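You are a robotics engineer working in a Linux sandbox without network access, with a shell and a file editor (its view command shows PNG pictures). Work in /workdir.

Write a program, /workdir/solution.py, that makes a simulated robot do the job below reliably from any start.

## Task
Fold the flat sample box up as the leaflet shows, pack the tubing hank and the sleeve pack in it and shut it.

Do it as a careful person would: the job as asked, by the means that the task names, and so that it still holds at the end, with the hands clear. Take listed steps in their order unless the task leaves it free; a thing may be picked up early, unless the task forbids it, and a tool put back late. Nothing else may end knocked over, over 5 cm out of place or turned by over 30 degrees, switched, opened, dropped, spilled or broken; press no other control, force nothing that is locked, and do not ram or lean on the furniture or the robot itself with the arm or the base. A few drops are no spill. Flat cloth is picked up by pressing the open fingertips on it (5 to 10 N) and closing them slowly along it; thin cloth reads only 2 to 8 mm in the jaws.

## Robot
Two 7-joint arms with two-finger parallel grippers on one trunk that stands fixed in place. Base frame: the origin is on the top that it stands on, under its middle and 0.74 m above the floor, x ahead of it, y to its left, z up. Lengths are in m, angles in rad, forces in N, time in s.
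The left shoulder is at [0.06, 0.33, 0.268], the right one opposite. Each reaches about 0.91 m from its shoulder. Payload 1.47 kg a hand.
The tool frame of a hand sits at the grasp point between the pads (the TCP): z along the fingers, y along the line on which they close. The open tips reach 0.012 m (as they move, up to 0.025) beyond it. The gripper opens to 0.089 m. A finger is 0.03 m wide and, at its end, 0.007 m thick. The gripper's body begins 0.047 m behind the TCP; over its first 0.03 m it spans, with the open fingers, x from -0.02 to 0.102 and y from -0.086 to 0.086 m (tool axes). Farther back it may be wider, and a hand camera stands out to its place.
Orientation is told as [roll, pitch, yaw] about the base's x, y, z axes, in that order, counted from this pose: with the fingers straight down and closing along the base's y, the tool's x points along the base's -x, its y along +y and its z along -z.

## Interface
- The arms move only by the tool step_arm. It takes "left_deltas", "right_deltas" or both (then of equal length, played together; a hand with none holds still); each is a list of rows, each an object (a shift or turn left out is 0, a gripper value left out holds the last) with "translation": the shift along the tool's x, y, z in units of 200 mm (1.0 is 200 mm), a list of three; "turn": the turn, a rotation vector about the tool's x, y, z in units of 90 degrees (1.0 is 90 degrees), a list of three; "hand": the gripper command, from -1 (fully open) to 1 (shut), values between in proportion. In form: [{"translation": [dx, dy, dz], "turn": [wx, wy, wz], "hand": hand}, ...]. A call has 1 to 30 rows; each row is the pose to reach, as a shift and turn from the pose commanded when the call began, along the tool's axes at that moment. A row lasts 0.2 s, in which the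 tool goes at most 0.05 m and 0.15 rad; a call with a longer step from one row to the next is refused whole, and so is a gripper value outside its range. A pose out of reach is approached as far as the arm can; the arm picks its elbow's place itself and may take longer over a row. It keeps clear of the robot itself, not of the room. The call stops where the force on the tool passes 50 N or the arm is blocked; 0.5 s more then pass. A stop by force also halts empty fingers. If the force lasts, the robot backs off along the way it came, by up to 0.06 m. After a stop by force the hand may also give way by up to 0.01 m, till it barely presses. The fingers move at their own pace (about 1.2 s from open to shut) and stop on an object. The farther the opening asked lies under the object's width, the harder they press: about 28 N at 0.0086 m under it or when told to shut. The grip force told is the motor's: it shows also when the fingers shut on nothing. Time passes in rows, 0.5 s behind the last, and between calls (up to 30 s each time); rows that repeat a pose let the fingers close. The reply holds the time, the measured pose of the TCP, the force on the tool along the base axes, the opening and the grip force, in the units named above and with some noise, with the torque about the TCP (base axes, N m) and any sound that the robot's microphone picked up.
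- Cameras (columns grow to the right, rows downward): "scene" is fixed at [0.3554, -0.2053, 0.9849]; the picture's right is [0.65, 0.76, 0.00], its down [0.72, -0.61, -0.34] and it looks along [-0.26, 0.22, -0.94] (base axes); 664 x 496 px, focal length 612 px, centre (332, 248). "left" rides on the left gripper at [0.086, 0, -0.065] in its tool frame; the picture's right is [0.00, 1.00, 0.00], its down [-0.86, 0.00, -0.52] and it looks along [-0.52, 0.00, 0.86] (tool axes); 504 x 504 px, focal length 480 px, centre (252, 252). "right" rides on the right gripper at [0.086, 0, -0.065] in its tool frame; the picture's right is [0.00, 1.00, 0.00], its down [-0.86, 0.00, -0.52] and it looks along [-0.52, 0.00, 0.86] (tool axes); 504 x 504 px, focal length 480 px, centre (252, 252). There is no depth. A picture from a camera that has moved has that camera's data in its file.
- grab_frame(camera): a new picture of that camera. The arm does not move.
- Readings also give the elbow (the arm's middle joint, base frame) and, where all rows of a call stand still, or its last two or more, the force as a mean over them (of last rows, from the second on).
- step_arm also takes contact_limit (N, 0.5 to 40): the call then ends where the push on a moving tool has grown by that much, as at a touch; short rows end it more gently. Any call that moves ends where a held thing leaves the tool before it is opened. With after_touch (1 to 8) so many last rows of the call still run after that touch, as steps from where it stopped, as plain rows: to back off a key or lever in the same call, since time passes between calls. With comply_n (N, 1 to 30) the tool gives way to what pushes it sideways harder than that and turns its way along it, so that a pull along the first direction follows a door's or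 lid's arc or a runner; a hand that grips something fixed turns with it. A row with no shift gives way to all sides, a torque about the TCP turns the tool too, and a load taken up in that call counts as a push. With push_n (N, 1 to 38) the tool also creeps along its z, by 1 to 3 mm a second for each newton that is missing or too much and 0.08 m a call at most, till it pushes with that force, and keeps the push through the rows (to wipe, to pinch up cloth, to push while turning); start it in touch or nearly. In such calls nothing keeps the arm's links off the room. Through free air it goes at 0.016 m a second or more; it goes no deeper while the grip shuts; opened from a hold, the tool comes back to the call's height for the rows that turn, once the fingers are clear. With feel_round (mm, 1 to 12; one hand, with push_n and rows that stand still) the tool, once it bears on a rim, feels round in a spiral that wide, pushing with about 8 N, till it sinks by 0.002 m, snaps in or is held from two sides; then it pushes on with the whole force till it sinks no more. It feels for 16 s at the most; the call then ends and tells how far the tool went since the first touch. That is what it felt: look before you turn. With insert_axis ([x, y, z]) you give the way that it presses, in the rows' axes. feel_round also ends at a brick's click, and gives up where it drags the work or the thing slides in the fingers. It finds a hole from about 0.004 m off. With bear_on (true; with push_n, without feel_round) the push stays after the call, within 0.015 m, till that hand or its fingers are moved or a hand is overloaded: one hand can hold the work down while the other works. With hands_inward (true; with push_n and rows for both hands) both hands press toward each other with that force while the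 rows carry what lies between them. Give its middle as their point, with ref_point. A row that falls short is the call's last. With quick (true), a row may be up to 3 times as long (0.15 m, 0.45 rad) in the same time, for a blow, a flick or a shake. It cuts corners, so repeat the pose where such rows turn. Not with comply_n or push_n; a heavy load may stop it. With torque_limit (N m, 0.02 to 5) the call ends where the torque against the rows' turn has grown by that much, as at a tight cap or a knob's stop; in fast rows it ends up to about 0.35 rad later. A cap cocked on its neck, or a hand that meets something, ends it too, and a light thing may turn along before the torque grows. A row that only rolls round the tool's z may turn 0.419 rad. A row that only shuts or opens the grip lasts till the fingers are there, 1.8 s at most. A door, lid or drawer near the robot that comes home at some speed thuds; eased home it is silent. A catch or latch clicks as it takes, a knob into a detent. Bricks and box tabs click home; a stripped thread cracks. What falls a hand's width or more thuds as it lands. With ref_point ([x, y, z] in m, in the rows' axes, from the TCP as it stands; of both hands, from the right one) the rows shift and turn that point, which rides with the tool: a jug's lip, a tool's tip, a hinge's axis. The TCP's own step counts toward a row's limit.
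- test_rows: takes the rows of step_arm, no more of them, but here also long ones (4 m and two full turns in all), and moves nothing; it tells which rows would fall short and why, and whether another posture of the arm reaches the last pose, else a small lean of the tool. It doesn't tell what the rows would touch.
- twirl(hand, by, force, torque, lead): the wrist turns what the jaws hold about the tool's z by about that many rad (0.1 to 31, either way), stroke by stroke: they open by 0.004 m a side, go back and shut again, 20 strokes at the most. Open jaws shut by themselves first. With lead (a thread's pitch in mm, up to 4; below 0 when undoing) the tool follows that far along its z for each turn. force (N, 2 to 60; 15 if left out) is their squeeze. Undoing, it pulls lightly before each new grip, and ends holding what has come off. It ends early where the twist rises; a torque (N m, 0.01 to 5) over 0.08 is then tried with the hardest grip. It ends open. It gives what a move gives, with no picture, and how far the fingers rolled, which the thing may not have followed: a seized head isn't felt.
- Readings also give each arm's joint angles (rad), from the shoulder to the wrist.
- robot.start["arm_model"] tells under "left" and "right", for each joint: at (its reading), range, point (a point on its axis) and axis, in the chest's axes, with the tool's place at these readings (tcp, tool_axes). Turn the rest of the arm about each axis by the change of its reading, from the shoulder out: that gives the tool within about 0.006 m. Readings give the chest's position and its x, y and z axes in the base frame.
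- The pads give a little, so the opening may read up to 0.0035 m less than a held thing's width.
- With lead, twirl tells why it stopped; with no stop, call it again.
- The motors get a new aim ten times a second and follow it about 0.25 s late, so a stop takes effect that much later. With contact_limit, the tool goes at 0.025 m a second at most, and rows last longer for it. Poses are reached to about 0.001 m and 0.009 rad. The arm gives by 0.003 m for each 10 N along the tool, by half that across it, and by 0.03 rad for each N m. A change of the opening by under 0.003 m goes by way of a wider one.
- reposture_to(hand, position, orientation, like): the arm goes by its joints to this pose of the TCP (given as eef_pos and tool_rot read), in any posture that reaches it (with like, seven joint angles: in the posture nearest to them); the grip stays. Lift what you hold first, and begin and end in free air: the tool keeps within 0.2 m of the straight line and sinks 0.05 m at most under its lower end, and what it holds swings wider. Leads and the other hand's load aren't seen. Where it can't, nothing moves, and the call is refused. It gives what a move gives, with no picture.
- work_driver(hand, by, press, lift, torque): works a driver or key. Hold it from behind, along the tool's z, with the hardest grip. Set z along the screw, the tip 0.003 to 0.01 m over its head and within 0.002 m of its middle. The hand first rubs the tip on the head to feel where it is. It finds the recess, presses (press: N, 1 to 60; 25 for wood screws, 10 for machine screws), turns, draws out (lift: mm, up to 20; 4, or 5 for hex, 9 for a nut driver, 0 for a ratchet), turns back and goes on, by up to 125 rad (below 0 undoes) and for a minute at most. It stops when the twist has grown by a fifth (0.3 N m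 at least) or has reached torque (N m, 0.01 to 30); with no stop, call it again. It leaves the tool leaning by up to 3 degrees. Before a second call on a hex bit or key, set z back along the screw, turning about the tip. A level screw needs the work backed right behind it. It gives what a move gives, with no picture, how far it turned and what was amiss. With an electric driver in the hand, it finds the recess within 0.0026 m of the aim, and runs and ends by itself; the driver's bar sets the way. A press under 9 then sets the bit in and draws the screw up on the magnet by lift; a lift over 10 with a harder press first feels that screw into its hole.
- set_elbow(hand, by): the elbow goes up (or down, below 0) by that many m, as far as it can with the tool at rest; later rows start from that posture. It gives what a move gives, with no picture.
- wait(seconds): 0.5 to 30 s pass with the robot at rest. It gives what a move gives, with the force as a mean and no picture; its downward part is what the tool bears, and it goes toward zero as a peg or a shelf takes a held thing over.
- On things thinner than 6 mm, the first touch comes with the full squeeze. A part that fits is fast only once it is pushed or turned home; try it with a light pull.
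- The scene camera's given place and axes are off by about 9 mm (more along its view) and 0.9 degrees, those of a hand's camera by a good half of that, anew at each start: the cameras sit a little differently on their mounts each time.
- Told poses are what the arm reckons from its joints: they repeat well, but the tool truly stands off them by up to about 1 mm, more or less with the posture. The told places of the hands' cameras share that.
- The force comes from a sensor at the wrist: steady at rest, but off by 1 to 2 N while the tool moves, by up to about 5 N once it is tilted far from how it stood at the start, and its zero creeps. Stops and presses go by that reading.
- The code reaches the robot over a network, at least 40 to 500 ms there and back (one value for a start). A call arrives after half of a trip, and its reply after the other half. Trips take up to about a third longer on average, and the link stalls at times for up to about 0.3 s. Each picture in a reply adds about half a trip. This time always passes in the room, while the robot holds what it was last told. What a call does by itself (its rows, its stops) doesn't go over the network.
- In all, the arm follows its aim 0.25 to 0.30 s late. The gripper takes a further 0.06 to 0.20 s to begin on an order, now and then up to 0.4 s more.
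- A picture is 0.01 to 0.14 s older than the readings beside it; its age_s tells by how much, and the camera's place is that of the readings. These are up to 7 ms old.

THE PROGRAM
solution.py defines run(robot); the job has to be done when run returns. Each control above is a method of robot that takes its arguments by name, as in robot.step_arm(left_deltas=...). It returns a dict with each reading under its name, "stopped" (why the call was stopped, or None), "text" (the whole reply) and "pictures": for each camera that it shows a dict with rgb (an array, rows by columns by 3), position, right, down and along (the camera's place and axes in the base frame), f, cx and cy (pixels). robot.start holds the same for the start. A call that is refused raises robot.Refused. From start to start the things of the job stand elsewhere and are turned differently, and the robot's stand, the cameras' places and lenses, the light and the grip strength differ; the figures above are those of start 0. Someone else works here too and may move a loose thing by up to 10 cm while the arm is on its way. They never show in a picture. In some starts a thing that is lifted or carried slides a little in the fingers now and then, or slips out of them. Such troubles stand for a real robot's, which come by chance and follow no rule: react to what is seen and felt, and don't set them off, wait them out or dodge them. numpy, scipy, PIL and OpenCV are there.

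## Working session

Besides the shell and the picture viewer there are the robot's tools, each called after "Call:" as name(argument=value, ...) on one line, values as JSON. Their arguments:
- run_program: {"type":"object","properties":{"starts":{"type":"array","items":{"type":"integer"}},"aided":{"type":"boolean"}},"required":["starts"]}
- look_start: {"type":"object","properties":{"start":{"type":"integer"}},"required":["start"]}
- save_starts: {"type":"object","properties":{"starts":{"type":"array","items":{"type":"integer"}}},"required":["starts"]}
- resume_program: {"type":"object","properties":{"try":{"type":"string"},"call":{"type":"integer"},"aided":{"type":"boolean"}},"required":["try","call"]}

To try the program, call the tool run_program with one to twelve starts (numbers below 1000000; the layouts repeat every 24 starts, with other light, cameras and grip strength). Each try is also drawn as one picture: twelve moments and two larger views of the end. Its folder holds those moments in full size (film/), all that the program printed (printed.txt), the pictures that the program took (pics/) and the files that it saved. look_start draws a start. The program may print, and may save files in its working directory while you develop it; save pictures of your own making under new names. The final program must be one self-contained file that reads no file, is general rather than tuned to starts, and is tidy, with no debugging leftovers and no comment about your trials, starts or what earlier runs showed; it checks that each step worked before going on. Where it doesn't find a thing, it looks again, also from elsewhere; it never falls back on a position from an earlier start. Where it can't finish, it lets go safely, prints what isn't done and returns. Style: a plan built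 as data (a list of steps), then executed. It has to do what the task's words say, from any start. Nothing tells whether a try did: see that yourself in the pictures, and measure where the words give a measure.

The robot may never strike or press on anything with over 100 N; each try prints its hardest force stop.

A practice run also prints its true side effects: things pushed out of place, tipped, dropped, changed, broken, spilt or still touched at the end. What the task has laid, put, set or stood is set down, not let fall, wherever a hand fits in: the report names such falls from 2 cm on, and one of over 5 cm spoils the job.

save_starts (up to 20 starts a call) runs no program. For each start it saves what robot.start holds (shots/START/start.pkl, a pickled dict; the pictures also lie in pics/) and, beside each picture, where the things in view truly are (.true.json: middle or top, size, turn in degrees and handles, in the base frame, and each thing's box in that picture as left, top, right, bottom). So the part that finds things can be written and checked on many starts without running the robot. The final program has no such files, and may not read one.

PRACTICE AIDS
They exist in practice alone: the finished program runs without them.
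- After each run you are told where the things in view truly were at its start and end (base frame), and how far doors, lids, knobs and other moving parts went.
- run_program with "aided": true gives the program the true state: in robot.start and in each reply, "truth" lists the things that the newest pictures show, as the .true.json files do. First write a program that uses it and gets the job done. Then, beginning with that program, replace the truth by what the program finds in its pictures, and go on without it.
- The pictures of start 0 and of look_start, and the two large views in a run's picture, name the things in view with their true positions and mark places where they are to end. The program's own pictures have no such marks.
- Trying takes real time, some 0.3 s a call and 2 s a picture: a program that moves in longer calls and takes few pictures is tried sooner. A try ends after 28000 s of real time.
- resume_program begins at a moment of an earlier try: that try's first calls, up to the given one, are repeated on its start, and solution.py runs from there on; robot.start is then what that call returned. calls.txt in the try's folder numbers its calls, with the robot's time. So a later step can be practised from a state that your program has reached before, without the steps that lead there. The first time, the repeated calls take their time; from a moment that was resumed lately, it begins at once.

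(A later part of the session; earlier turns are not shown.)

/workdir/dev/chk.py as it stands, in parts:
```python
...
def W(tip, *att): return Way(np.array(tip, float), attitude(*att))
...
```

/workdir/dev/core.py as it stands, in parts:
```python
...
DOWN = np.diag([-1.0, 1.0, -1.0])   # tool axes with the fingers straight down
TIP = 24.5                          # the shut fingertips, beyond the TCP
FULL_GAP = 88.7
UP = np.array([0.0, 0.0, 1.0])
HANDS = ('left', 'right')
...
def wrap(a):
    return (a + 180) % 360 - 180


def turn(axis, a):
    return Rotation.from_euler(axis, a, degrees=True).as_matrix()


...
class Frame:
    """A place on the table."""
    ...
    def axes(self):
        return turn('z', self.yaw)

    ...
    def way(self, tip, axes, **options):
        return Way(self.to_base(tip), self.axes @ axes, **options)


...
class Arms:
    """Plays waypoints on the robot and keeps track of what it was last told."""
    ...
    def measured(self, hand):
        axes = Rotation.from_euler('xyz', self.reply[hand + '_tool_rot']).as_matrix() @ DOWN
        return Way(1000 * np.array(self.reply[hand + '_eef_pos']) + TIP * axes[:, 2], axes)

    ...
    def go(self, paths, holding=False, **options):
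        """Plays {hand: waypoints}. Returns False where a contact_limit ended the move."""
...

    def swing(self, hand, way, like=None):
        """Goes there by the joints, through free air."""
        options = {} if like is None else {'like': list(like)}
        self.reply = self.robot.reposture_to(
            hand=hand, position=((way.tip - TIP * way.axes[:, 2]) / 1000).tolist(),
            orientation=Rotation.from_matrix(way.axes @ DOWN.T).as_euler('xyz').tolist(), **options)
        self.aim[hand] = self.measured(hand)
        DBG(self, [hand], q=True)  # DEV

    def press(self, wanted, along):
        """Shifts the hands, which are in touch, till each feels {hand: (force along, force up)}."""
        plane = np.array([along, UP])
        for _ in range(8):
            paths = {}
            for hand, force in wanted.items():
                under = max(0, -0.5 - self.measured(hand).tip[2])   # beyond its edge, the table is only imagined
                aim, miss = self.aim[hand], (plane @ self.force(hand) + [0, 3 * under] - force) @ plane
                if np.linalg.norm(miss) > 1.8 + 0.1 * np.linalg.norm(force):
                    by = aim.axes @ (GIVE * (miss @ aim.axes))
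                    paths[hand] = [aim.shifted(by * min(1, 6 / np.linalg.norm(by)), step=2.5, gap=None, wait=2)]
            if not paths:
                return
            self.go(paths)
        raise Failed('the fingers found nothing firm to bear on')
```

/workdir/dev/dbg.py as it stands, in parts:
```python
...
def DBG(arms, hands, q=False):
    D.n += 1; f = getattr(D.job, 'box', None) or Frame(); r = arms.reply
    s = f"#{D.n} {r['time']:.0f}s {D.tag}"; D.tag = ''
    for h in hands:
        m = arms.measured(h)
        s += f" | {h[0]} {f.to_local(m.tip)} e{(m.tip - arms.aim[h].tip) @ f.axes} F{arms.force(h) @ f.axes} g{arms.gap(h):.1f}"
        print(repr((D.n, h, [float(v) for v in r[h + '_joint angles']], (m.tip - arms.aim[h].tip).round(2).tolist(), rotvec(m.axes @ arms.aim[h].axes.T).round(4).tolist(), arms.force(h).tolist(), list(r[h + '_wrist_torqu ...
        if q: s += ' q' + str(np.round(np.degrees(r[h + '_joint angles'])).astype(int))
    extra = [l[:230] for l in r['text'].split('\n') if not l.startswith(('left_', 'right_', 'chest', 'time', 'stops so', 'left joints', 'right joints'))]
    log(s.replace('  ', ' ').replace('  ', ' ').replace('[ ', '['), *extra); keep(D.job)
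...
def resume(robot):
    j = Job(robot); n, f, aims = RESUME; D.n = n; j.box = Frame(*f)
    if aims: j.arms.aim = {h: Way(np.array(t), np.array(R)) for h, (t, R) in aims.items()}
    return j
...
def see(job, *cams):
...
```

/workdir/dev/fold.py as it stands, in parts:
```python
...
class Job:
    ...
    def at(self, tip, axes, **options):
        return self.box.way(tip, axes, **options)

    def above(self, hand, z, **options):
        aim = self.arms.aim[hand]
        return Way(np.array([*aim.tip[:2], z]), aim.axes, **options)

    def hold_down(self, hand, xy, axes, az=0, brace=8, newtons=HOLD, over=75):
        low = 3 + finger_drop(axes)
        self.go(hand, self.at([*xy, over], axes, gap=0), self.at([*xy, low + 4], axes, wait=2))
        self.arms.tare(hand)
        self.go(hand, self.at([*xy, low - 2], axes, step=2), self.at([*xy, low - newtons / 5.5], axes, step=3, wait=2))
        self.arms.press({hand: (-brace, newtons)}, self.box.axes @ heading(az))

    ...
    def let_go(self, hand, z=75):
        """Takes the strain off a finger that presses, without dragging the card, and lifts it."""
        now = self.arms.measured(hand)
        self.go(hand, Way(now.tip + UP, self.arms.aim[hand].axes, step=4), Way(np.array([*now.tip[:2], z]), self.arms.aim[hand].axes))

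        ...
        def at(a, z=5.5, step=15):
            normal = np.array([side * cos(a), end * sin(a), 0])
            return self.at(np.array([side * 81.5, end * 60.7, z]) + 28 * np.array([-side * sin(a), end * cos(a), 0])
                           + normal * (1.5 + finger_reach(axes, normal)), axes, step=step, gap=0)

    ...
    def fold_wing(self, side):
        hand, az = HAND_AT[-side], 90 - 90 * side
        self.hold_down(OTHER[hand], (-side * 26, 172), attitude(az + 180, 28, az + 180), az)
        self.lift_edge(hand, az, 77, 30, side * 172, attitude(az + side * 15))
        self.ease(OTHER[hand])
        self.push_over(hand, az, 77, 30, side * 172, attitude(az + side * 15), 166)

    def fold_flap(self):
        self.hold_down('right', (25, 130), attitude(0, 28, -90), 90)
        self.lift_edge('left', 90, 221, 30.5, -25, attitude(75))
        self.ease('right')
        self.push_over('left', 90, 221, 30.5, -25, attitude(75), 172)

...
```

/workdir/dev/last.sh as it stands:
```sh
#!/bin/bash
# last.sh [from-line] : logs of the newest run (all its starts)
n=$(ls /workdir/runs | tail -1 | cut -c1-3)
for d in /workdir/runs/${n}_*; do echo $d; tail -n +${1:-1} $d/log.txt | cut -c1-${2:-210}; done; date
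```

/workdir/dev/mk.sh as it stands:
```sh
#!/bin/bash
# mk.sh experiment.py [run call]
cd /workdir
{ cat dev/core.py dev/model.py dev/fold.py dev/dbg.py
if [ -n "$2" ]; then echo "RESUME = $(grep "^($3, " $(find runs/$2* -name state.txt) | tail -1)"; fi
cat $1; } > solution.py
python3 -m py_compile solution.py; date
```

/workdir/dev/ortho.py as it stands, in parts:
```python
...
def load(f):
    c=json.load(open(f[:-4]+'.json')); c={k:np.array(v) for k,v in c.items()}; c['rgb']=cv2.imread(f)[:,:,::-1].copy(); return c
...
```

```bash
cd /workdir && tail -1 runs/058_start3/log.txt; cat dev/kin.py dev/chk.py; python3 -c "
import pickle,numpy as np
s=pickle.load(open('shots/3/start.pkl','rb'))
for h in ('left','right'):
  m=s['arm_model'][h]
  print(h,[np.degrees(j['range']).round(0).tolist() for j in m['joints']] if 'joints' in m else m.keys())
"; tail -3 runs/058_start3/data.txt | cut -c1-200
```

```text
#154 323s | l [-130.4 171.9 36.2] e[0.3 -0.1 33.7] F[-0.1 -0.1 -0.4] g0.0 left hand out of reach, approached as far as the arm can: row 3 (row 3: joint 1 at its end (1 is at the shoulder); short by 0.029 m and 0.0 rad)
import numpy as np, pickle
from scipy.spatial.transform import Rotation as Rot
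def rotm(a, t):
    K = np.array([[0, -a[2], a[1]], [a[2], 0, -a[0]], [-a[1], a[0], 0]])
    return np.eye(3) + np.sin(t) * K + (1 - np.cos(t)) * K @ K
class Kin:
    def __init__(s, start, h):
        m = start['arm_model'][h]; c = np.array(start['chest position'])
        s.q0 = np.array(m['at']); s.lim = np.array(m['range'])
        s.P = np.array(m['point']) + c; s.A = np.array([a / np.linalg.norm(a) for a in np.array(m['axis'])])
        s.t = np.array(m['tcp']) + c; s.R = Rot.from_matrix(np.array(m['tool_axes']).T).as_matrix()
    def fk(s, q):
        R = np.eye(3); t = np.zeros(3); P = []; A = []
        for i in range(7):
            P.append(R @ s.P[i] + t); A.append(R @ s.A[i])
            Q = rotm(s.A[i], q[i] - s.q0[i])
            t = t + R @ (s.P[i] - Q @ s.P[i]); R = R @ Q
        return R @ s.t + t, R @ s.R, np.array(P), np.array(A)
if __name__ == '__main__':
    d = pickle.load(open('/workdir/shots/0/start.pkl', 'rb'))
    np.set_printoptions(precision=4, suppress=True)
    for h in ('left', 'right'):
        k = Kin(d, h)
        p, R, P, A = k.fk(np.zeros(7)); print(h, p, '\n', R, '\n', np.c_[P, A])
    k = Kin(d, 'left'); print(k.fk([-0.588, -1.016, 1.262, 2.44, 0.984, 1.328, 1.665])[0])
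    k = Kin(d, 'right'); print(k.fk([2.182, -1.229, -1.899, 2.932, -0.038, 1.094, -2.019])[0])
"""offline clearance + IK checks"""
import sys, pickle; sys.path.insert(0, '/workdir/dev')
exec(open('/workdir/dev/core.py').read()); exec(open('/workdir/dev/model.py').read())
from kin import Kin
np.set_printoptions(precision=1, suppress=True)
def tip_len(gap):
    s = (gap / 2 - 44.46 + 35.465) / 55
    return 55 * math.sqrt(1 - s * s) + 59.098 + 61.5 - 149.8
def hand_boxes(gap=0):
    g = gap / 2; d = tip_len(0) - tip_len(gap); B = []
    for s in (1, -1):
        def y(a, b): return sorted((s * a, s * b))
        B += [('pad', (-15.5, 15.5), y(g, g + 6.5), (d, d + 40)), ('stem', (-8, 8), y(g, g + 12.5), (d + 8, d + 40))]
        for k in range(4): B.append(('widen', (-10, 10), y(g + 4 * k, g + 12.5 + 4.4 * (k + .5)), (d + 40 + 4.5 * k, d + 44.5 + 4.5 * k)))
        B.append(('knuckle', (-17, 17), y(0, 52 + g * .77), (58 + d, 100)))
    B += [('body', (-20, 20), (-53, 53), (68, 102)), ('body2', (-37, 37), (-53, 53), (100, 175)), ('cam', (35, 102), (-22, 22), (84, 125)),
          ('blackbox', (-58, -35), (-20, 20), (100, 147)), ('wrist', (-45, 45), (-45, 45), (175, 300))]
    return [(n, np.array([x[0], yy[0], -h[1]]), np.array([x[1], yy[1], -h[0]])) for n, x, yy, h in B]
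def hand_points(way, gap=0):
    P = []; N = []
    for n, lo, hi in hand_boxes(gap):
        ax = [np.linspace(lo[i], hi[i], max(2, int((hi[i] - lo[i]) / 5) + 1)) for i in range(3)]
        G = np.stack(np.meshgrid(*ax, indexing='ij'), -1).reshape(-1, 3)
        G = G[((G == lo) | (G == hi)).any(1)]; P.append(G); N += [n] * len(G)
    return np.concatenate(P) @ way.axes.T + way.tip, np.array(N)
def poly_dist(P, poly):
    A = np.array(poly, float); Bv = np.roll(A, -1, 0) - A
    D = P[:, None] - A; t = np.clip((D * Bv).sum(-1) / (Bv * Bv).sum(-1), 0, 1)
    d = np.linalg.norm(D - t[..., None] * Bv, axis=-1).min(1)
    c = Bv[:, 0] * D[..., 1] - Bv[:, 1] * D[..., 0]
    return np.where((c >= 0).all(1) | (c <= 0).all(1), 0, d)
def vs_box(way, angles, gap=0, thr=10):
    P, N = hand_points(way, gap); out = {}
    for name in PANELS:
        R, t = panel_pose(name, angles); L = (P - t) @ R
        d = np.hypot(poly_dist(L[:, :2], PANELS[name][3]), np.maximum(np.abs(L[:, 2] - 1.5) - 1.5, 0))
        if d.min() < thr: out[name] = f'{d.min():.1f}{N[d.argmin()]}'
    if P[:, 2].min() < thr: out['table'] = f'{P[:, 2].min():.1f}{N[P[:, 2].argmin()]}'
    return out
def vs_hand(a, b, ga=0, gb=0):
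    P, N = hand_points(a, ga); L = (P - b.tip) @ b.axes; best = (1e9,)
    for n, lo, hi in hand_boxes(gb):
        d = np.linalg.norm(np.maximum(np.maximum(lo - L, L - hi), 0), axis=1)
        best = min(best, (round(float(d.min()), 1), str(N[d.argmin()]), n))
    return best
START = pickle.load(open('/workdir/shots/0/start.pkl', 'rb')); KIN = {h: Kin(START, h) for h in HANDS}
def ik(h, way, q=None, iters=200, null=0.05):
    k = KIN[h]; p = (way.tip - TIP * way.axes[:, 2]) / 1000; mid = k.lim.mean(1); half = (k.lim[:, 1] - k.lim[:, 0]) / 2
    seeds = [q] if q is not None else [np.array([a, -0.7, b, 2.4, 0, 1.3, c]) for a in (-.5, .8) for b in (0, .8) for c in (-2, 0, 2)]
    best = None
    for q in seeds:
        q = np.array(q, float)
        for it in range(iters):
            t, R, P, A = k.fk(q); e = np.r_[p - t, 0.3 * rotvec(way.axes @ R.T)]
            J = np.r_[np.cross(A, t - P).T, 0.3 * A.T]; Ji = J.T @ np.linalg.inv(J @ J.T + 1e-4 * np.eye(6))
            dq = Ji @ e + (np.eye(7) - Ji @ J) @ (-((q - mid) / half) ** 7) * (null if it < iters - 10 else 0)
            q = np.clip(q + dq * min(1, 0.3 / (np.abs(dq).max() + 1e-9)), k.lim[:, 0], k.lim[:, 1])
        m = np.degrees(np.minimum(q - k.lim[:, 0], k.lim[:, 1] - q)); ok = np.linalg.norm(e) < 1e-3
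        if best is None or (ok, m.min()) > best[0]: best = ((ok, m.min()), q, int(m.argmin()) + 1, P[3])
    return best
def W(tip, *att): return Way(np.array(tip, float), attitude(*att))
def reach(h, box, way):
    (ok, m), q, j, el = ik(h, box.way(way.tip, way.axes), iters=60)
    return f"{'ok' if ok else 'NO'} margin {m:.0f} j{j} q{np.round(np.degrees(q)).astype(int)}"
left dict_keys(['at', 'range', 'point', 'axis', 'slides', 'tcp', 'tool_axes'])
right dict_keys(['at', 'range', 'point', 'axis', 'slides', 'tcp', 'tool_axes'])
(152, 'right', [-1.646, -0.632, 2.552, 1.885, 0.792, 1.175, 0.466], [9.36, 0.84, 13.54], [0.0044, -0.0157, -0.0039], [3.45, -7.84, 27.869999999999997], [-0.21, -0.14, -0.02], [251.84, 111.84, 8.69], [
(153, 'right', [-1.644, -0.632, 2.552, 1.887, 0.794, 1.173, 0.466], [10.78, 0.99, 14.14], [0.0053, -0.0177, -0.0064], [4.18, -8.53, 29.93], [-0.24, -0.17, 0.0], [251.78, 111.99, 8.57], [-0.4537, 0.007
(154, 'left', [3.058, -0.103, -1.569, 2.599, 2.946, -0.552, 1.391], [0.25, -0.1, 33.7], [0.0, 0.0, -0.0012], [-0.1, -0.1, -0.4], [0.0, 0.01, -0.02], [94.6, 110.9, 36.2], [0.0, 0.0, -1.0])
```

View /workdir/runs/058_start3/film.png

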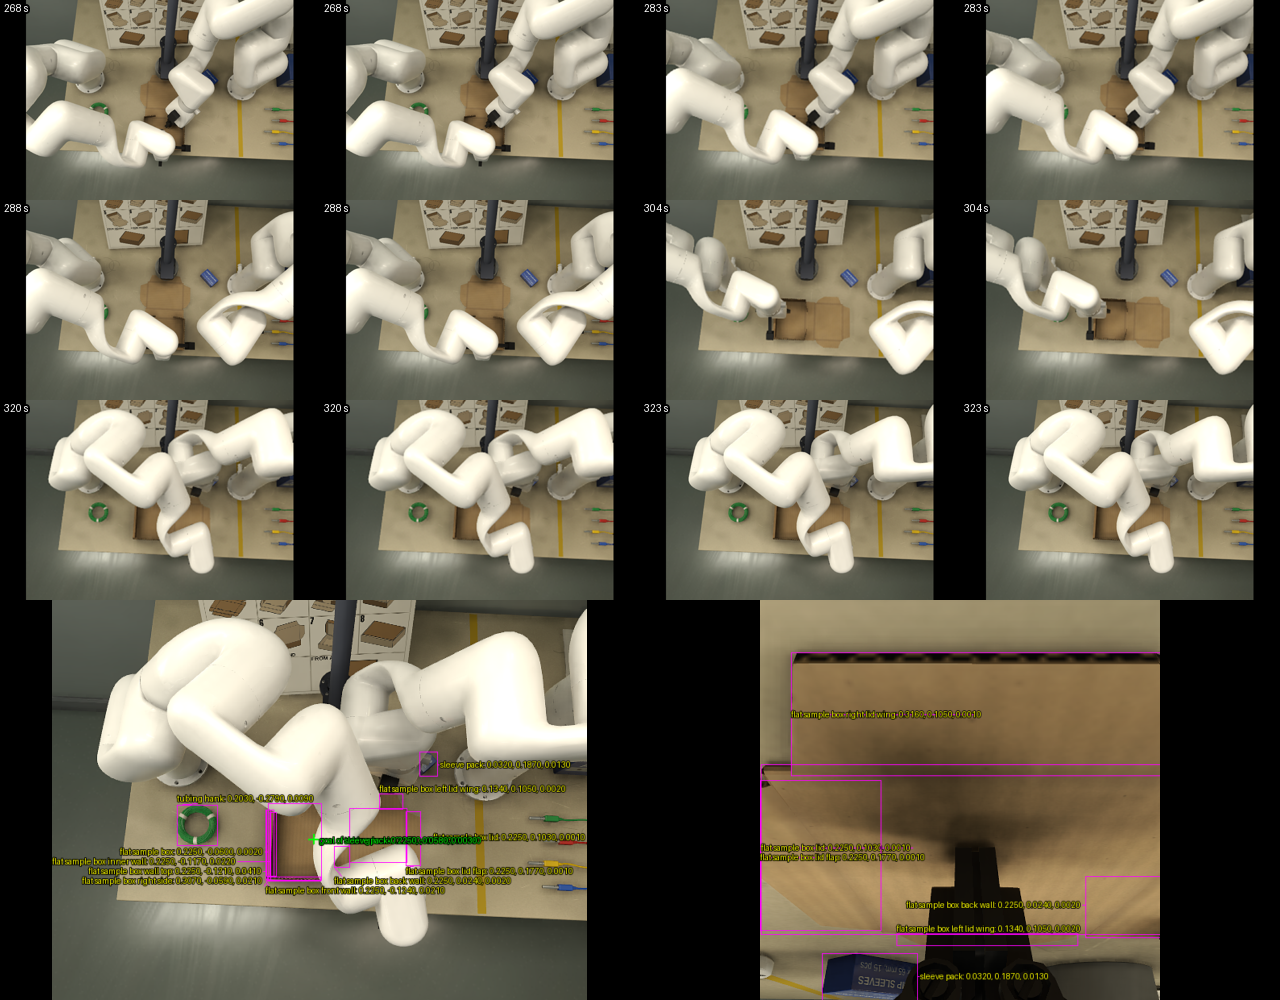

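```bash
cd /workdir && python3 - <<'E'
import pickle,numpy as np,ast
s=pickle.load(open('shots/3/start.pkl','rb'))
print(np.degrees(s['arm_model']['left']['range']).round(0).tolist())
for r in ('052_start3','057_start3','058_start3'):
  print(r)
  last={}
  for l in open(f'runs/{r}/data.txt'):
    d=ast.literal_eval(l); q=np.degrees(d[2]).round().astype(int)
    if d[1] not in last or np.abs(q-last[d[1]]).max()>22:
      print(d[0],d[1][0],q,np.round(d[7]).astype(int)); last[d[1]]=q
E
```

```text
[[-175.0, 175.0], [-116.0, 118.0], [-175.0, 175.0], [-3.0, 181.0], [-175.0, 175.0], [-95.0, 178.0], [-175.0, 175.0]]
052_start3
1 l [ -8 -34  46 152  28  56  16] [310 130 130]
2 r [ -7 -39  36 158  26  58   8] [ 310 -190  130]
3 r [ 20 -12  44 157  92  24 -23] [226  36  75]
3 l [  6 -17  28 162  78  36 -29] [323  81  76]
4 r [ 22  12  43 146 120  11 -60] [225  57  11]
8 l [  8   6  31 154 100  22 -53] [322  53   7]
13 l [  5 -15  26 162  77  36 -32] [328  92  71]
15 r [  7 -34  37 167  57  44  -7] [ 261 -103   81]
17 l [  1  27  36 127  12  64 123] [267  58  21]
21 l [  1  40  28  92   1  89 119] [426 101  68]
23 l [  1 -23  38 157  20  43  73] [311 141  80]
24 r [ -3  -1  61 158  95  16  55] [254 -26  15]
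27 l [  1 -15  52 168  31  25  99] [251 143   3]
38 l [  3 -13  69 162  30  25 135] [188  58   6]
40 l [ -3  10  47 147 -17  27 150] [318  52   6]
43 l [ -3 -15  55 159  24  32 122] [272  97  33]
47 l [  2 -15  42 151  15  41  83] [315  91  80]
47 r [-11 -38  56 160  41  52  85] [ 278 -139   80]
48 l [ 22  -1  36 158  98  15  54] [255  26  15]
52 r [-20 -21  75 165  44  29  88] [ 258 -136    0]
62 r [ -1 -14  72 162  33  26 130] [192 -61   6]
64 r [ -8  13  52 146 -22  28 152] [322 -50   5]
67 r [ -9 -15  60 158  25  32 118] [277 -97  33]
72 l [-27 -26 109 152 138   5  83] [246  14  16]
75 r [ -9   5  41 133  -5  44  35] [429 -97  90]
76 r [  6  31  36 118 -28  39  45] [446   4   3]
057_start3
122 r [-25  24  74 136 -36  42 -15] [335 -11  47]
134 l [ 31  -9  45 147 145 -17  60] [247  13  99]
135 l [ 86 -14 -48 136 168 -54 -43] [276 199 149]
058_start3
138 l [ 94 -33 -60 139 148 -63 -96] [300 280 159]
138 r [-31  22  81 136 -32  45 -18] [340 -12  70]
141 r [-31  13  71 149 -25  29   7] [329 -78  14]
142 r [-87  21 132 170 -34  28  76] [ 215 -120   13]
146 l [100  -6 -20 146 176 -40  68] [105 111  79]
146 r [-78 -27 117 120  41  78  16] [285  -1  80]
147 r [-90 -38 140 107  48  71  25] [251 111  14]
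154 l [175  -6 -90 149 169 -32  80] [ 95 111  36]
```

```bash
cd /workdir && python3 - <<'E'
import re
s=open('dev/core.py').read()
old=s[s.index("    def swing(self"):s.index("    def press(self")]
new='''    def swing(self, hand, way):
        """Goes there by the joints, through free air, and ends with the elbow up and the wrist unflipped."""
        side = 1 if hand == 'right' else -1
        reach = way.tip - WRIST * way.axes[:, 2] - [SHOULDER[0], -side * SHOULDER[1], 0]
        facing, camera = azimuth(reach), azimuth(way.axes[:, 0])
        like = [side * facing / 3, -15, side * facing * 2 / 3, 150, 0, 40, side * wrap(facing - camera)]
        self.reply = self.robot.reposture_to(
            hand=hand, position=((way.tip - TIP * way.axes[:, 2]) / 1000).tolist(), like=np.radians(like).tolist(),
            orientation=Rotation.from_matrix(way.axes @ DOWN.T).as_euler('xyz').tolist())
        self.aim[hand] = self.measured(hand)
        DBG(self, [hand], q=True)  # DEV

'''
s=s.replace(old,new)
s=s.replace("FULL_GAP = 88.7\n","WRIST = 271                         # the wrist, behind them\nSHOULDER = (60, 330)\nFULL_GAP = 88.7\n")
s=s.replace("def turn(axis, a):","def azimuth(v):\n    return math.degrees(math.atan2(v[1], v[0]))\n\n\ndef turn(axis, a):")
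open('dev/core.py','w').write(s)
E
cat > dev/x14.py <<'E'
def run(robot):
    j = resume(robot); a = j.arms; A = attitude
    j.box = Frame(225, -60.5, 0)
    a.swing('left', j.at([40, 230, 150], A(90))); a.swing('right', j.at([60, -60, 150], A(0)))
    a.go({'left': [j.at([-10, 200, 120], A(90), gap=0), j.at([-120, 172, 80], A(165))], 'right': [j.at([60, 60, 80], A(0, 28, 0), gap=0)]})
    j.fold_wing(-1); see(j, 'left')
    j.let_go('right', 60); j.go('right', j.at([25, 110, 75], A(0, 28, -90))); j.go('left', j.at([-70, 220, 80], A(130)), j.at([25, 275, 80], A(75)))
    j.fold_flap(); see(j, 'left')
    j.let_go('right', 75); a.go({'right': [j.at([130, 130, 80], A(15))], 'left': [j.at([-30, 230, 80], A(130, 14, 180)), j.at([-60, 180, 80], A(180, 28, 180))]})
    j.fold_wing(1); see(j, 'right')
    j.let_go('left', 75); see(j, 'left', 'scene')
E
sed -i 's/        if q: s += /        if q or abs(r[h + "_joint angles"][0]) > 2 or r[h + "_joint angles"][5] < 0: s += /' dev/dbg.py
sh dev/mk.sh dev/x14.py 058 145
```

```text
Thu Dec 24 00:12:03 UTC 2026
```

Call:
resume_program(try="runs/058_start3", call=145, aided=true)

```text
start 3: the program crashed; ended at 316 s after 3 calls; force stops 0; side effects: none; picture: runs/059_start3/film.png
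truly, at the start (base frame, m): flat sample box middle [0.197, -0.048, 0.002], turned 94.0 degrees; tubing hank middle [0.203, -0.279, 0.009], turned -18.0 degrees; flat sample box inside top [0.195, -0.048, 0.003], turned 94.0 degrees; sleeve pack middle [0.032, 0.187, 0.013], turned 43.0 degrees; flat sample box right front ear middle [0.276, 0.058, 0.002], turned to -0.0 degrees (shut 90.0, open 0.0); flat sample box inner wall middle [0.326, -0.04, 0.002], turned to 0.0 degrees (shut 90.0, open 0.0); flat sample box wall top middle [0.304, -0.041, 0.002], turned to -0.0 degrees (shut 90.0, open 0.0); flat sample box front wall middle [0.281, -0.043, 0.002], turned to -0.0 degrees (shut 90.0, open 0.0); flat sample box right side middle [0.191, 0.053, 0.002], turned to 0.0 degrees (shut 90.0, open 0.0); flat sample box left front ear middle [0.288, -0.144, 0.002], turned to -0.0 degrees (shut 90.0, open 0.0); flat sample box right back ear middle [0.108, 0.047, 0.002], turned to 0.0 degrees (shut 90.0, open 0.0); flat sample box left side middle [0.203, -0.149, 0.002], turned to 0.0 degrees (shut 90.0, open 0.0); flat sample box back wall middle [0.113, -0.053, 0.002], turned to -0.0 degrees (shut 90.0, open 0.0); flat sample box left back ear middle [0.121, -0.154, 0.002], turned to 0.0 degrees (shut 90.0, open 0.0)
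truly, at the end (base frame, m): flat sample box middle [0.227, -0.066, 0.002], turned 0.0 degrees; tubing hank middle [0.203, -0.279, 0.009], turned -18.0 degrees; flat sample box inside top [0.227, -0.064, 0.003], turned 0.0 degrees; sleeve pack middle [0.032, 0.187, 0.013], turned 43.0 degrees; flat sample box right back ear middle [0.287, 0.0, 0.021], turned to 78.4 degrees (shut 90.0, open 0.0); flat sample box right side middle [0.309, -0.065, 0.021], turned to 88.7 degrees (shut 90.0, open 0.0); flat sample box left lid wing middle [0.135, 0.098, 0.002], turned to 0.1 degrees (shut 90.0, open 0.0); flat sample box back wall middle [0.227, 0.018, 0.002], turned to -0.1 degrees (shut 90.0, open 0.0); flat sample box right lid wing middle [0.318, 0.1, 0.002], turned to 0.0 degrees (shut 90.0, open 0.0); flat sample box lid middle [0.226, 0.096, 0.002], turned to 0.0 degrees (shut 90.0, open 0.0); flat sample box left back ear middle [0.167, -0.001, 0.021], turned to 78.7 degrees (shut 90.0, open 0.0); flat sample box wall top middle [0.228, -0.127, 0.041], turned to 86.4 degrees (shut 90.0, open 0.0); flat sample box lid flap middle [0.226, 0.17, 0.002], turned to -0.0 degrees (shut 90.0, open 0.0); flat sample box inner wall middle [0.228, -0.123, 0.022], turned to 92.6 degrees (shut 90.0, open 0.0); flat sample box front wall middle [0.228, -0.13, 0.021], turned to 89.2 degrees (shut 90.0, open 0.0); flat sample box left side middle [0.145, -0.066, 0.021], turned to 88.7 degrees (shut 90.0, open 0.0)
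truly, parts that move: flat sample box right front ear turns from 90 (shut) to 0 (open) degrees: -0 at the start, -0 to -0 on the way, -0 at the end; flat sample box inner wall turns from 90 (shut) to 0 (open) degrees: 0 at the start, 0 to 94.1 on the way, 92.6 at the end; flat sample box wall top turns from 90 (shut) to 0 (open) degrees: -0 at the start, -0 to 86.7 on the way, 86.4 at the end; flat sample box front wall turns from 90 (shut) to 0 (open) degrees: -0 at the start, -0 to 89.4 on the way, 89.2 at the end; flat sample box right side turns from 90 (shut) to 0 (open) degrees: 0 at the start, 0 to 88.7 on the way, 88.7 at the end; flat sample box left front ear turns from 90 (shut) to 0 (open) degrees: -0 at the start, -0 to -0 on the way, -0 at the end; flat sample box right back ear turns from 90 (shut) to 0 (open) degrees: 0 at the start, 0 to 78.4 on the way, 78.4 at the end; flat sample box left side turns from 90 (shut) to 0 (open) degrees: 0 at the start, 0 to 88.7 on the way, 88.7 at the end
Traceback (most recent call last):
  File "solution.py", line 471, in run
    a.go({'left': [j.at([-10, 200, 120], A(90), gap=0), j.at([-120, 172, 80], A(165))], 'right': [j.at([60, 60, 80], A(0, 28, 0), gap=0)]})
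    ~~~~^^^^^^^^^^^^^^^^^^^^^^^^^^^^^^^^^^^^^^^^^^^^^^^^^^^^^^^^^^^^^^^^^^^^^^^^^^^^^^^^^^^^^^^^^^^^^^^^^^^^^^^^^^^^^^^^^^^^^^^^^^^^^^^^^^^
  File "solution.py", line 167, in go
    raise Failed('a move fell short: ' + stopped)
<run_path>.Failed: a move fell short: out of reach
```

```bash
cd /workdir && sh dev/last.sh 1 220
```

```text
/workdir/runs/059_start3
#146 310s | l [39.9 230.5 149.3] e[0. 0. 0.] F[0.1 -0.3 -1. ] g0.0 q[32 -41 6 160 5 60 124]
#147 313s | r [59.8 -60.1 149.5] e[0. 0. 0.] F[-0.3 -0.2 -0.2] g25.5 q[29 -30 14 153 8 56 36]
#148 316s | l [-98.1 177.4 88.3] e[21.9 5.4 8.3] F[0. 0.1 -0.6] g0.0 | r [60. 60.3 81. ] e[-0. 0.3 1. ] F[-0.3 0.1 0.1] g0.0 left hand out of reach, approached as far as the arm can: row 11 (row 11: the arm would meet th
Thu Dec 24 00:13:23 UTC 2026
```

```bash
cd /workdir; tail -1 runs/059_start3/log.txt | cut -c150-600; tail -2 runs/059_start3/data.txt | cut -c1-100
```

```text
approached as far as the arm can: row 11 (row 11: the arm would meet the robot's body; short by 0.012 m and 0.14 rad)
(148, 'left', [0.262, -1.375, 1.061, 2.929, 1.03, 1.478, 3.063], [21.9, 5.43, 8.3], [0.0016, -0.0039
(148, 'right', [0.527, 0.237, 0.258, 2.14, 0.311, 1.143, 0.602], [-0.01, 0.28, 0.97], [0.0044, 0.000
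```

View /workdir/runs/059_start3/film.png

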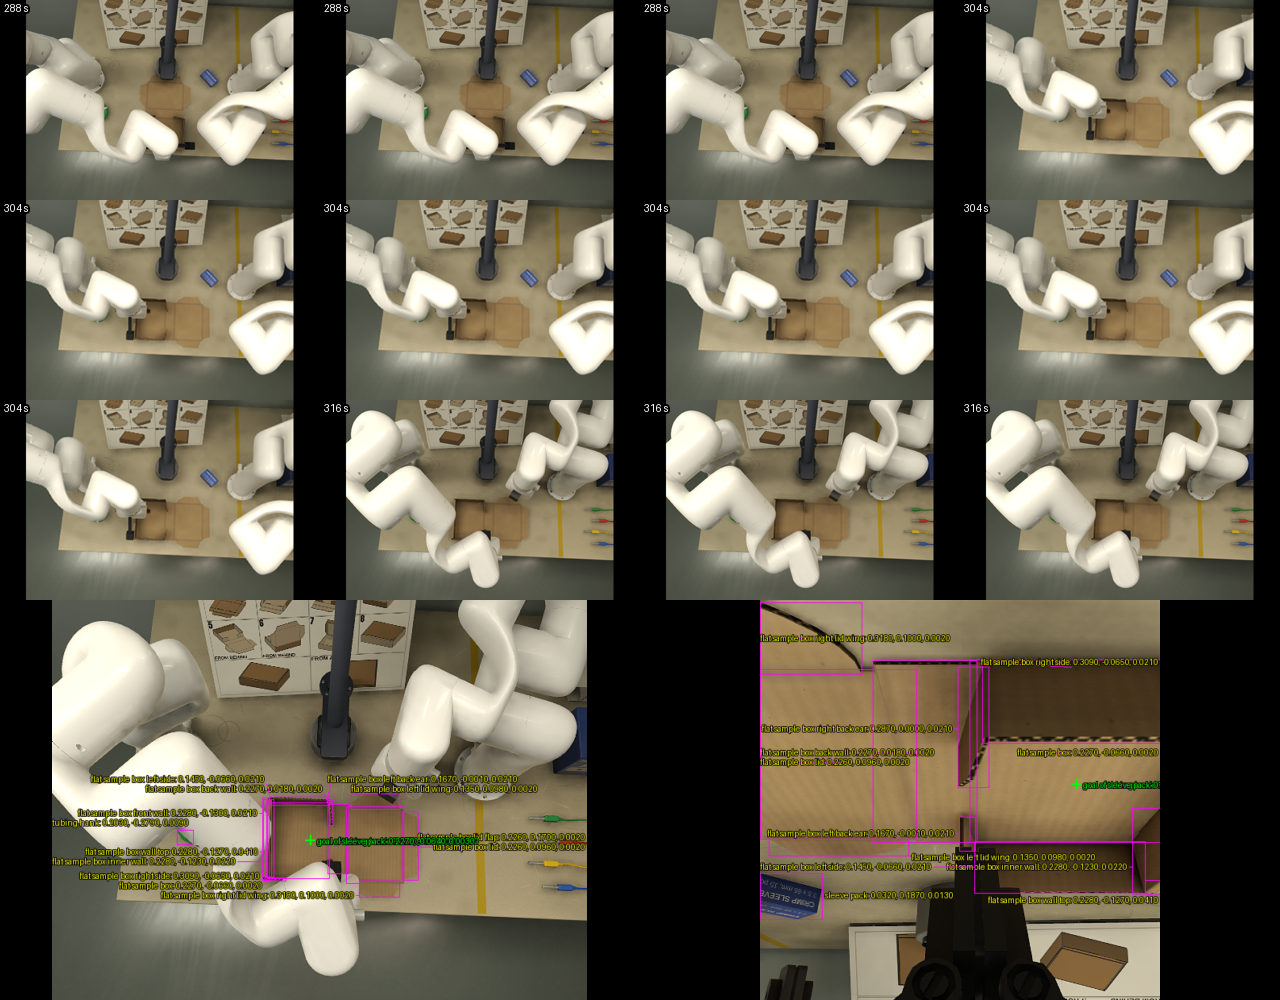

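```bash
cd /workdir && python3 - <<'E'
s=open('dev/fold.py').read()
s=s.replace("    def hold_down(self",'''    def travel(self, hand, way, z=150):
        """Rises, swings over to a place and stays above it."""
        self.go(hand, self.above(hand, max(z, self.arms.aim[hand].tip[2]), gap=way.gap))
        self.arms.swing(hand, replace(way, tip=np.array([*way.tip[:2], max(z, way.tip[2])])))

    def hold_down(self''',1)
open('dev/fold.py','w').write(s)
E
cat > dev/x14.py <<'E'
def run(robot):
    j = resume(robot); a = j.arms; A = attitude
    j.box = Frame(225, -60.5, 0)
    j.travel('left', j.at([-125, 172, 0], A(165), gap=0)); j.travel('right', j.at([40, 150, 0], A(0, 28, 0), gap=0))
    j.fold_wing(-1); see(j, 'left')
    j.let_go('right', 60); j.go('right', j.at([25, 110, 75], A(0, 28, -90))); j.travel('left', j.at([25, 275, 80], A(75)))
    j.fold_flap(); see(j, 'left')
    j.let_go('right', 75); j.travel('right', j.at([130, 172, 80], A(15))); j.travel('left', j.at([-40, 180, 80], A(180, 28, 180)))
    j.fold_wing(1); see(j, 'right')
    j.let_go('left', 75); see(j, 'left', 'scene')
E
sh dev/mk.sh dev/x14.py 058 145
python3 - <<'E'
exec(open('/workdir/dev/chk.py').read())
B=Frame(225,-60.5,0)
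for h,w in (('left',W([-125,172,150],165)),('left',W([-125,172,0],165)),('right',W([26,172,10],0,28,0)),('right',W([25,130,10],0,28,-90)),('left',W([25,275,0],75)),('right',W([130,172,0],15)),('left',W([-26,172,10],180,28,180)),('left',W([-40,180,150],180,28,180))):
    x=B.way(w.tip,w.axes); wr=x.tip-271*x.axes[:,2]
    print(h,wr,np.linalg.norm(wr-[60,330*(1 if h=='left' else -1),268]).round(),np.hypot(*wr[:2]).round())
E
```

```text
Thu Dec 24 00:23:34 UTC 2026
left [100.  111.5 421. ] 270.0 150.0
left [100.  111.5 271. ] 222.0 150.0
right [378.2 111.5 249.3] 545.0 394.0
right [250.  -57.7 249.3] 333.0 257.0
left [250.  214.5 271. ] 222.0 329.0
right [355.  111.5 271. ] 531.0 372.0
left [ 71.8 111.5 249.3] 220.0 133.0
left [ 57.8 119.5 389.3] 243.0 133.0
```

Call:
resume_program(try="runs/058_start3", call=145, aided=true)

```text
start 3: the program crashed; ended at 348 s after 22 calls; force stops 0; side effects: flat box lid is still touched; flat box left dust is still touched; picture: runs/060_start3/film.png
truly, at the start (base frame, m): flat sample box middle [0.197, -0.048, 0.002], turned 94.0 degrees; tubing hank middle [0.203, -0.279, 0.009], turned -18.0 degrees; flat sample box inside top [0.195, -0.048, 0.003], turned 94.0 degrees; sleeve pack middle [0.032, 0.187, 0.013], turned 43.0 degrees; flat sample box right front ear middle [0.276, 0.058, 0.002], turned to -0.0 degrees (shut 90.0, open 0.0); flat sample box inner wall middle [0.326, -0.04, 0.002], turned to 0.0 degrees (shut 90.0, open 0.0); flat sample box wall top middle [0.304, -0.041, 0.002], turned to -0.0 degrees (shut 90.0, open 0.0); flat sample box front wall middle [0.281, -0.043, 0.002], turned to -0.0 degrees (shut 90.0, open 0.0); flat sample box right side middle [0.191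, 0.053, 0.002], turned to 0.0 degrees (shut 90.0, open 0.0); flat sample box left front ear middle [0.288, -0.144, 0.002], turned to -0.0 degrees (shut 90.0, open 0.0); flat sample box right back ear middle [0.108, 0.047, 0.002], turned to 0.0 degrees (shut 90.0, open 0.0); flat sample box left side middle [0.203, -0.149, 0.002], turned to 0.0 degrees (shut 90.0, open 0.0); flat sample box back wall middle [0.113, -0.053, 0.002], turned to -0.0 degrees (shut 90.0, open 0.0); flat sample box left back ear middle [0.121, -0.154, 0.002], turned to 0.0 degrees (shut 90.0, open 0.0)
truly, at the end (base frame, m): flat sample box middle [0.234, -0.057, 0.002], turned 1.0 degrees; tubing hank middle [0.203, -0.279, 0.009], turned -18.0 degrees; sleeve pack middle [0.032, 0.187, 0.013], turned 43.0 degrees; flat sample box left lid wing middle [0.139, 0.106, 0.002], turned to 0.1 degrees (shut 90.0, open 0.0); flat sample box lid middle [0.231, 0.106, 0.001], turned to 0.1 degrees (shut 90.0, open 0.0); flat sample box right lid wing middle [0.322, 0.11, 0.001], turned to 0.3 degrees (shut 90.0, open 0.0); flat sample box lid flap middle [0.229, 0.18, 0.001], turned to 0.2 degrees (shut 90.0, open 0.0); flat sample box back wall middle [0.232, 0.027, 0.002], turned to -0.1 degrees (shut 90.0, open 0.0); flat sample box left back ear middle [0.173, 0.007, 0.021], turned to 78.7 degrees (shut 90.0, open 0.0); flat sample box left side middle [0.152, -0.058, 0.021], turned to 88.7 degrees (shut 90.0, open 0.0); flat sample box right side middle [0.316, -0.055, 0.021], turned to 88.7 degrees (shut 90.0, open 0.0); flat sample box inner wall middle [0.235, -0.114, 0.022], turned to 92.6 degrees (shut 90.0, open 0.0); flat sample box wall top middle [0.235, -0.118, 0.041], turned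 to 86.4 degrees (shut 90.0, open 0.0); yellow probe sleeve middle [0.252, 0.449, 0.007], turned -90.0 degrees; leaflet middle [-0.202, -0.062, 0.133], turned 96.0 degrees; green probe sleeve middle [0.156, 0.456, 0.007], turned -90.0 degrees
truly, parts that move: flat sample box right front ear turns from 90 (shut) to 0 (open) degrees: -0 at the start, -0 to -0 on the way, -0 at the end; flat sample box inner wall turns from 90 (shut) to 0 (open) degrees: 0 at the start, 0 to 92.6 on the way, 92.6 at the end; flat sample box wall top turns from 90 (shut) to 0 (open) degrees: -0 at the start, -0 to 86.4 on the way, 86.4 at the end; flat sample box front wall turns from 90 (shut) to 0 (open) degrees: -0 at the start, -0 to 89.2 on the way, 89.2 at the end; flat sample box right side turns from 90 (shut) to 0 (open) degrees: 0 at the start, 0 to 88.7 on the way, 88.7 at the end; flat sample box left front ear turns from 90 (shut) to 0 (open) degrees: -0 at the start, -0 to -0 on the way, -0 at the end; flat sample box right back ear turns from 90 (shut) to 0 (open) degrees: 0 at the start, 0 to 78.4 on the way, 78.4 at the end; flat sample box left side turns from 90 (shut) to 0 (open) degrees: 0 at the start, 0 to 88.7 on the way, 88.7 at the end
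Traceback (most recent call last):
  File "solution.py", line 476, in run
    j.fold_wing(-1); see(j, 'left')
    ~~~~~~~~~~~^^^^
  File "solution.py", line 415, in fold_wing
    self.lift_edge(hand, az, 77, 30, side * 172, attitude(az + side * 15))
    ~~~~~~~~~~~~~~^^^^^^^^^^^^^^^^^^^^^^^^^^^^^^^^^^^^^^^^^^^^^^^^^^^^^^^^
  File "solution.py", line 326, in lift_edge
    self.arms.press({hand: (push, 3), OTHER[hand]: (-push / 2, 7 + 1.6 * push)}, outward)
    ~~~~~~~~~~~~~~~^^^^^^^^^^^^^^^^^^^^^^^^^^^^^^^^^^^^^^^^^^^^^^^^^^^^^^^^^^^^^^^^^^^^^^
  File "solution.py", line 197, in press
    raise Failed('the fingers found nothing firm to bear on')
<run_path>.Failed: the fingers found nothing firm to bear on
```

```bash
cd /workdir && sh dev/last.sh 1 220
```

```text
/workdir/runs/060_start3
#146 305s | l [75.1 340.1 158.8] e[0.1 -0.4 -1.2] F[0.1 -0.1 -0.3] g0.0 q[94 -33 -60 139 148 -63 -96]
#147 310s | l [-125.4 172.4 150. ] e[0. 0. 0.] F[-0.2 0. -0.3] g0.0 q[65 -54 14 166 12 67 -127]
#148 311s | r [-10.4 -60.4 149.5] e[-0.4 -0.4 -0.5] F[-0.2 -0.1 0.1] g0.0
#149 315s | r [39.7 150.1 149.9] e[0. 0. 0.] F[-0.3 0.2 -0.2] g0.0 q[35 17 19 106 17 75 47]
#150 317s | r [26.3 172.4 14.2] e[0.3 0.4 -0.1] F[0.1 -0. -0.6] g0.0
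#151 319s | r [26.8 173. 9.9] e[0.8 1. 5.6] F[-3. -3.8 13.4] g0.0
#152 321s | r [26.7 173. 9.7] e[3.1 1. 9.3] F[-2.4 -6.9 20.5] g0.0
#153 323s | r [26.7 173.2 9.5] e[6.3 1.2 11. ] F[0.9 -8.3 23.6] g0.0
#154 324s | r [26.6 173.2 9.5] e[8.3 1.2 12.4] F[2.1 -8.8 25.4] g0.0
#155 326s | r [26.9 173.1 9.2] e[10.4 1.1 13.4] F[4. -8.9 26.8] g0.0
#156 327s | r [26.8 173.2 9.2] e[11.4 1.2 14.5] F[4.8 -9.7 28.6] g0.0
#157 328s | r [26.8 173.2 9.2] e[12.3 1.2 15.2] F[5.6 -10.4 30.4] g0.0
#158 331s | l [-130.4 172.2 2.7] e[0.2 0.2 0.2] F[0. -0.1 -0.6] g0.0
#159 334s | l [-121.4 172.2 0.3] e[-4.2 0.2 1.8] F[-21.7 0.8 8.7] g0.0
#160 336s | l [-121.6 172.1 0.2] e[-1. -0. 0.6] F[-7.2 -1. 0.7] g0.0
#161 338s | l [-120.1 172.2 0.2] e[-4.7 0.3 1. ] F[-22.4 1.3 7.1] g0.0
#162 340s | l [-120.4 172.1 0.1] e[-1.2 0. 0.1] F[-7.1 -1.3 0.5] g0.0
#163 341s | l [-119.4 172.3 -0.1] e[-5.5 0.5 0.4] F[-23.5 0.7 6.8] g0.0
#164 343s | l [-119.6 172.2 -0.2] e[-1.3 0.2 -0.4] F[-6.8 -1.3 0.3] g0.0 | r [29.7 176.2 9.1] e[13.2 4.2 17.1] F[7.1 -7.8 32.5] g0.0
#165 345s | l [-117.7 172.7 0. ] e[-4.7 0.9 0.3] F[-21.5 -0.1 3.8] g0.0
#166 346s | l [-117.9 172.6 -0.1] e[-1.7 0.6 0. ] F[-10. 0.3 2.1] g0.0
#167 348s | l [-117.3 172.7 0.2] e[-4.6 0.9 0.5] F[-22.5 -0.2 3.8] g0.0
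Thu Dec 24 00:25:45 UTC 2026
```

```bash
cd /workdir && cat dev/c1.py; python3 - <<'E'
import sys,glob,ast,pickle,numpy as np
sys.path.insert(0,'dev'); from kin import Kin
from scipy.optimize import nnls
np.set_printoptions(precision=2,suppress=True,linewidth=150)
S=pickle.load(open('shots/3/start.pkl','rb')); K={h:Kin(S,h) for h in('left','right')}
rows=[]
for f in sorted(glob.glob('runs/0[4-6]*/data.txt')):
  for l in open(f):
    d=ast.literal_eval(l)
    if len(d)<9: continue
    n,h,q,e,r,F,T,tip,z=d; F=np.array(F)
    if np.linalg.norm(F)<8: continue
    t,R,P,A=K[h].fk(np.array(q)); tp=t+0.0245*R[:,2]
    Jt=np.cross(A,tp-P); tau=np.cross(A,t-P)@F+A@np.array(T); tau2=Jt@F
    rows.append((f[5:8],n,h,Jt,A,tau,tau2,np.array(e),np.array(r),F,R))
print(len(rows))
for use in (5,6):
  X=np.concatenate([1000*(r[3]*r[use][:,None]).T for r in rows]); y=np.concatenate([r[7] for r in rows])
  c,_=nnls(X,y); res=(X@c-y).reshape(-1,3); print(c*1000,'rms',res.std(0),'of',y.reshape(-1,3).std(0), np.percentile(np.linalg.norm(res,axis=1),[50,90]))
# with cartesian terms
X2=np.concatenate([np.c_[1000*(r[3]*r[6][:,None]).T, r[10]*(r[9]@r[10])] for r in rows])
c,_=nnls(X2,y); res=(X2@c-y).reshape(-1,3); print(c[:7]*1000,c[7:],'rms',res.std(0),np.percentile(np.linalg.norm(res,axis=1),[50,90]))
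for r,p in zip(rows,(X2@c).reshape(-1,3)):
  if r[0]=='060': print(r[1],r[2][0],r[9],r[7],p)
E
```

```text
def run(robot):
    j = Job(robot); j.box = Frame(); a = j.arms; A = attitude
    like = np.radians([45, -20, 0, 130, 0, 60, -45])
    a.swing('left', Way(np.array([310., 130, 130]), A(0)), like); a.swing('right', Way(np.array([310., -190, 130]), A(0)), like)
    for pl, pr, lean, to in (((310, 100), (300, -200), 0, 0), ((240, 130), (310, -180), 30, 20), ((320, 110), (320, -170), 30, 80)):
        P = {'left': (np.array([*pl, 0.]), A(0, lean, to)), 'right': (np.array([*pr, 0.]), A(0, lean, -to))}
        def go(d, **o): a.go({h: [Way(p + [0, 0, finger_drop(R)] + d, R, gap=0, **o)] for h, (p, R) in P.items()})
        go([0, 0, 50]); go([0, 0, 4], wait=3)
        for d in ([0, 0, -4], [0, 0, -9], [2.5, 0, -9], [-2.5, 0, -9], [0, 2.5, -9], [0, -2.5, -9]): go(d, step=4, wait=3)
        go([0, 0, 4], step=4); go([0, 0, 50])
222
[     0.61      2.19      1.85      1.19      7.37      3.51 278341.23] rms [1.09 1.59 1.68] of [3.75 3.27 3.8 ] [2.8  4.92]
[       0.91        2.12        1.78        1.07        4.46        2.45 18764261.6 ] rms [1.28 1.84 1.65] of [3.75 3.27 3.8 ] [2.79 5.12]
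[1.03 1.05 1.37 1.29 1.29 1.23 0.  ] [0.07 0.18 0.2 ] rms [0.79 0.86 1.06] [1.31 2.34]
151 r [-2.97 -3.81 13.38] [0.79 1.04 5.59] [-0.13  1.23  5.06]
152 r [-2.43 -6.86 20.47] [3.08 1.04 9.26] [1.61 1.19 7.83]
153 r [ 0.92 -8.32 23.65] [ 6.32  1.21 10.95] [5.04 1.03 9.62]
154 r [ 2.07 -8.75 25.43] [ 8.34  1.21 12.45] [ 6.32  1.18 10.57]
155 r [ 3.95 -8.91 26.79] [10.4   1.08 13.4 ] [ 8.14  1.39 11.55]
156 r [ 4.83 -9.65 28.65] [11.37  1.2  14.51] [ 9.25  1.41 12.47]
157 r [  5.59 -10.37  30.4 ] [12.26  1.19 15.19] [10.22  1.4  13.29]
159 l [-21.69   0.85   8.65] [-4.16  0.16  1.8 ] [-3.49 -0.75  1.74]
161 l [-22.41   1.27   7.09] [-4.72  0.29  1.04] [-3.73  0.12  0.98]
163 l [-23.49   0.67   6.83] [-5.45  0.47  0.42] [-3.93 -0.16  0.97]
164 r [ 7.11 -7.78 32.51] [13.24  4.15 17.12] [11.89  3.49 15.44]
165 l [-21.52  -0.12   3.85] [-4.74  0.91  0.3 ] [-3.7   0.05  0.2 ]
166 l [-10.     0.27   2.13] [-1.7   0.62  0.03] [-1.7   0.13  0.15]
167 l [-22.49  -0.24   3.84] [-4.62  0.92  0.51] [-3.88  0.06  0.15]
```

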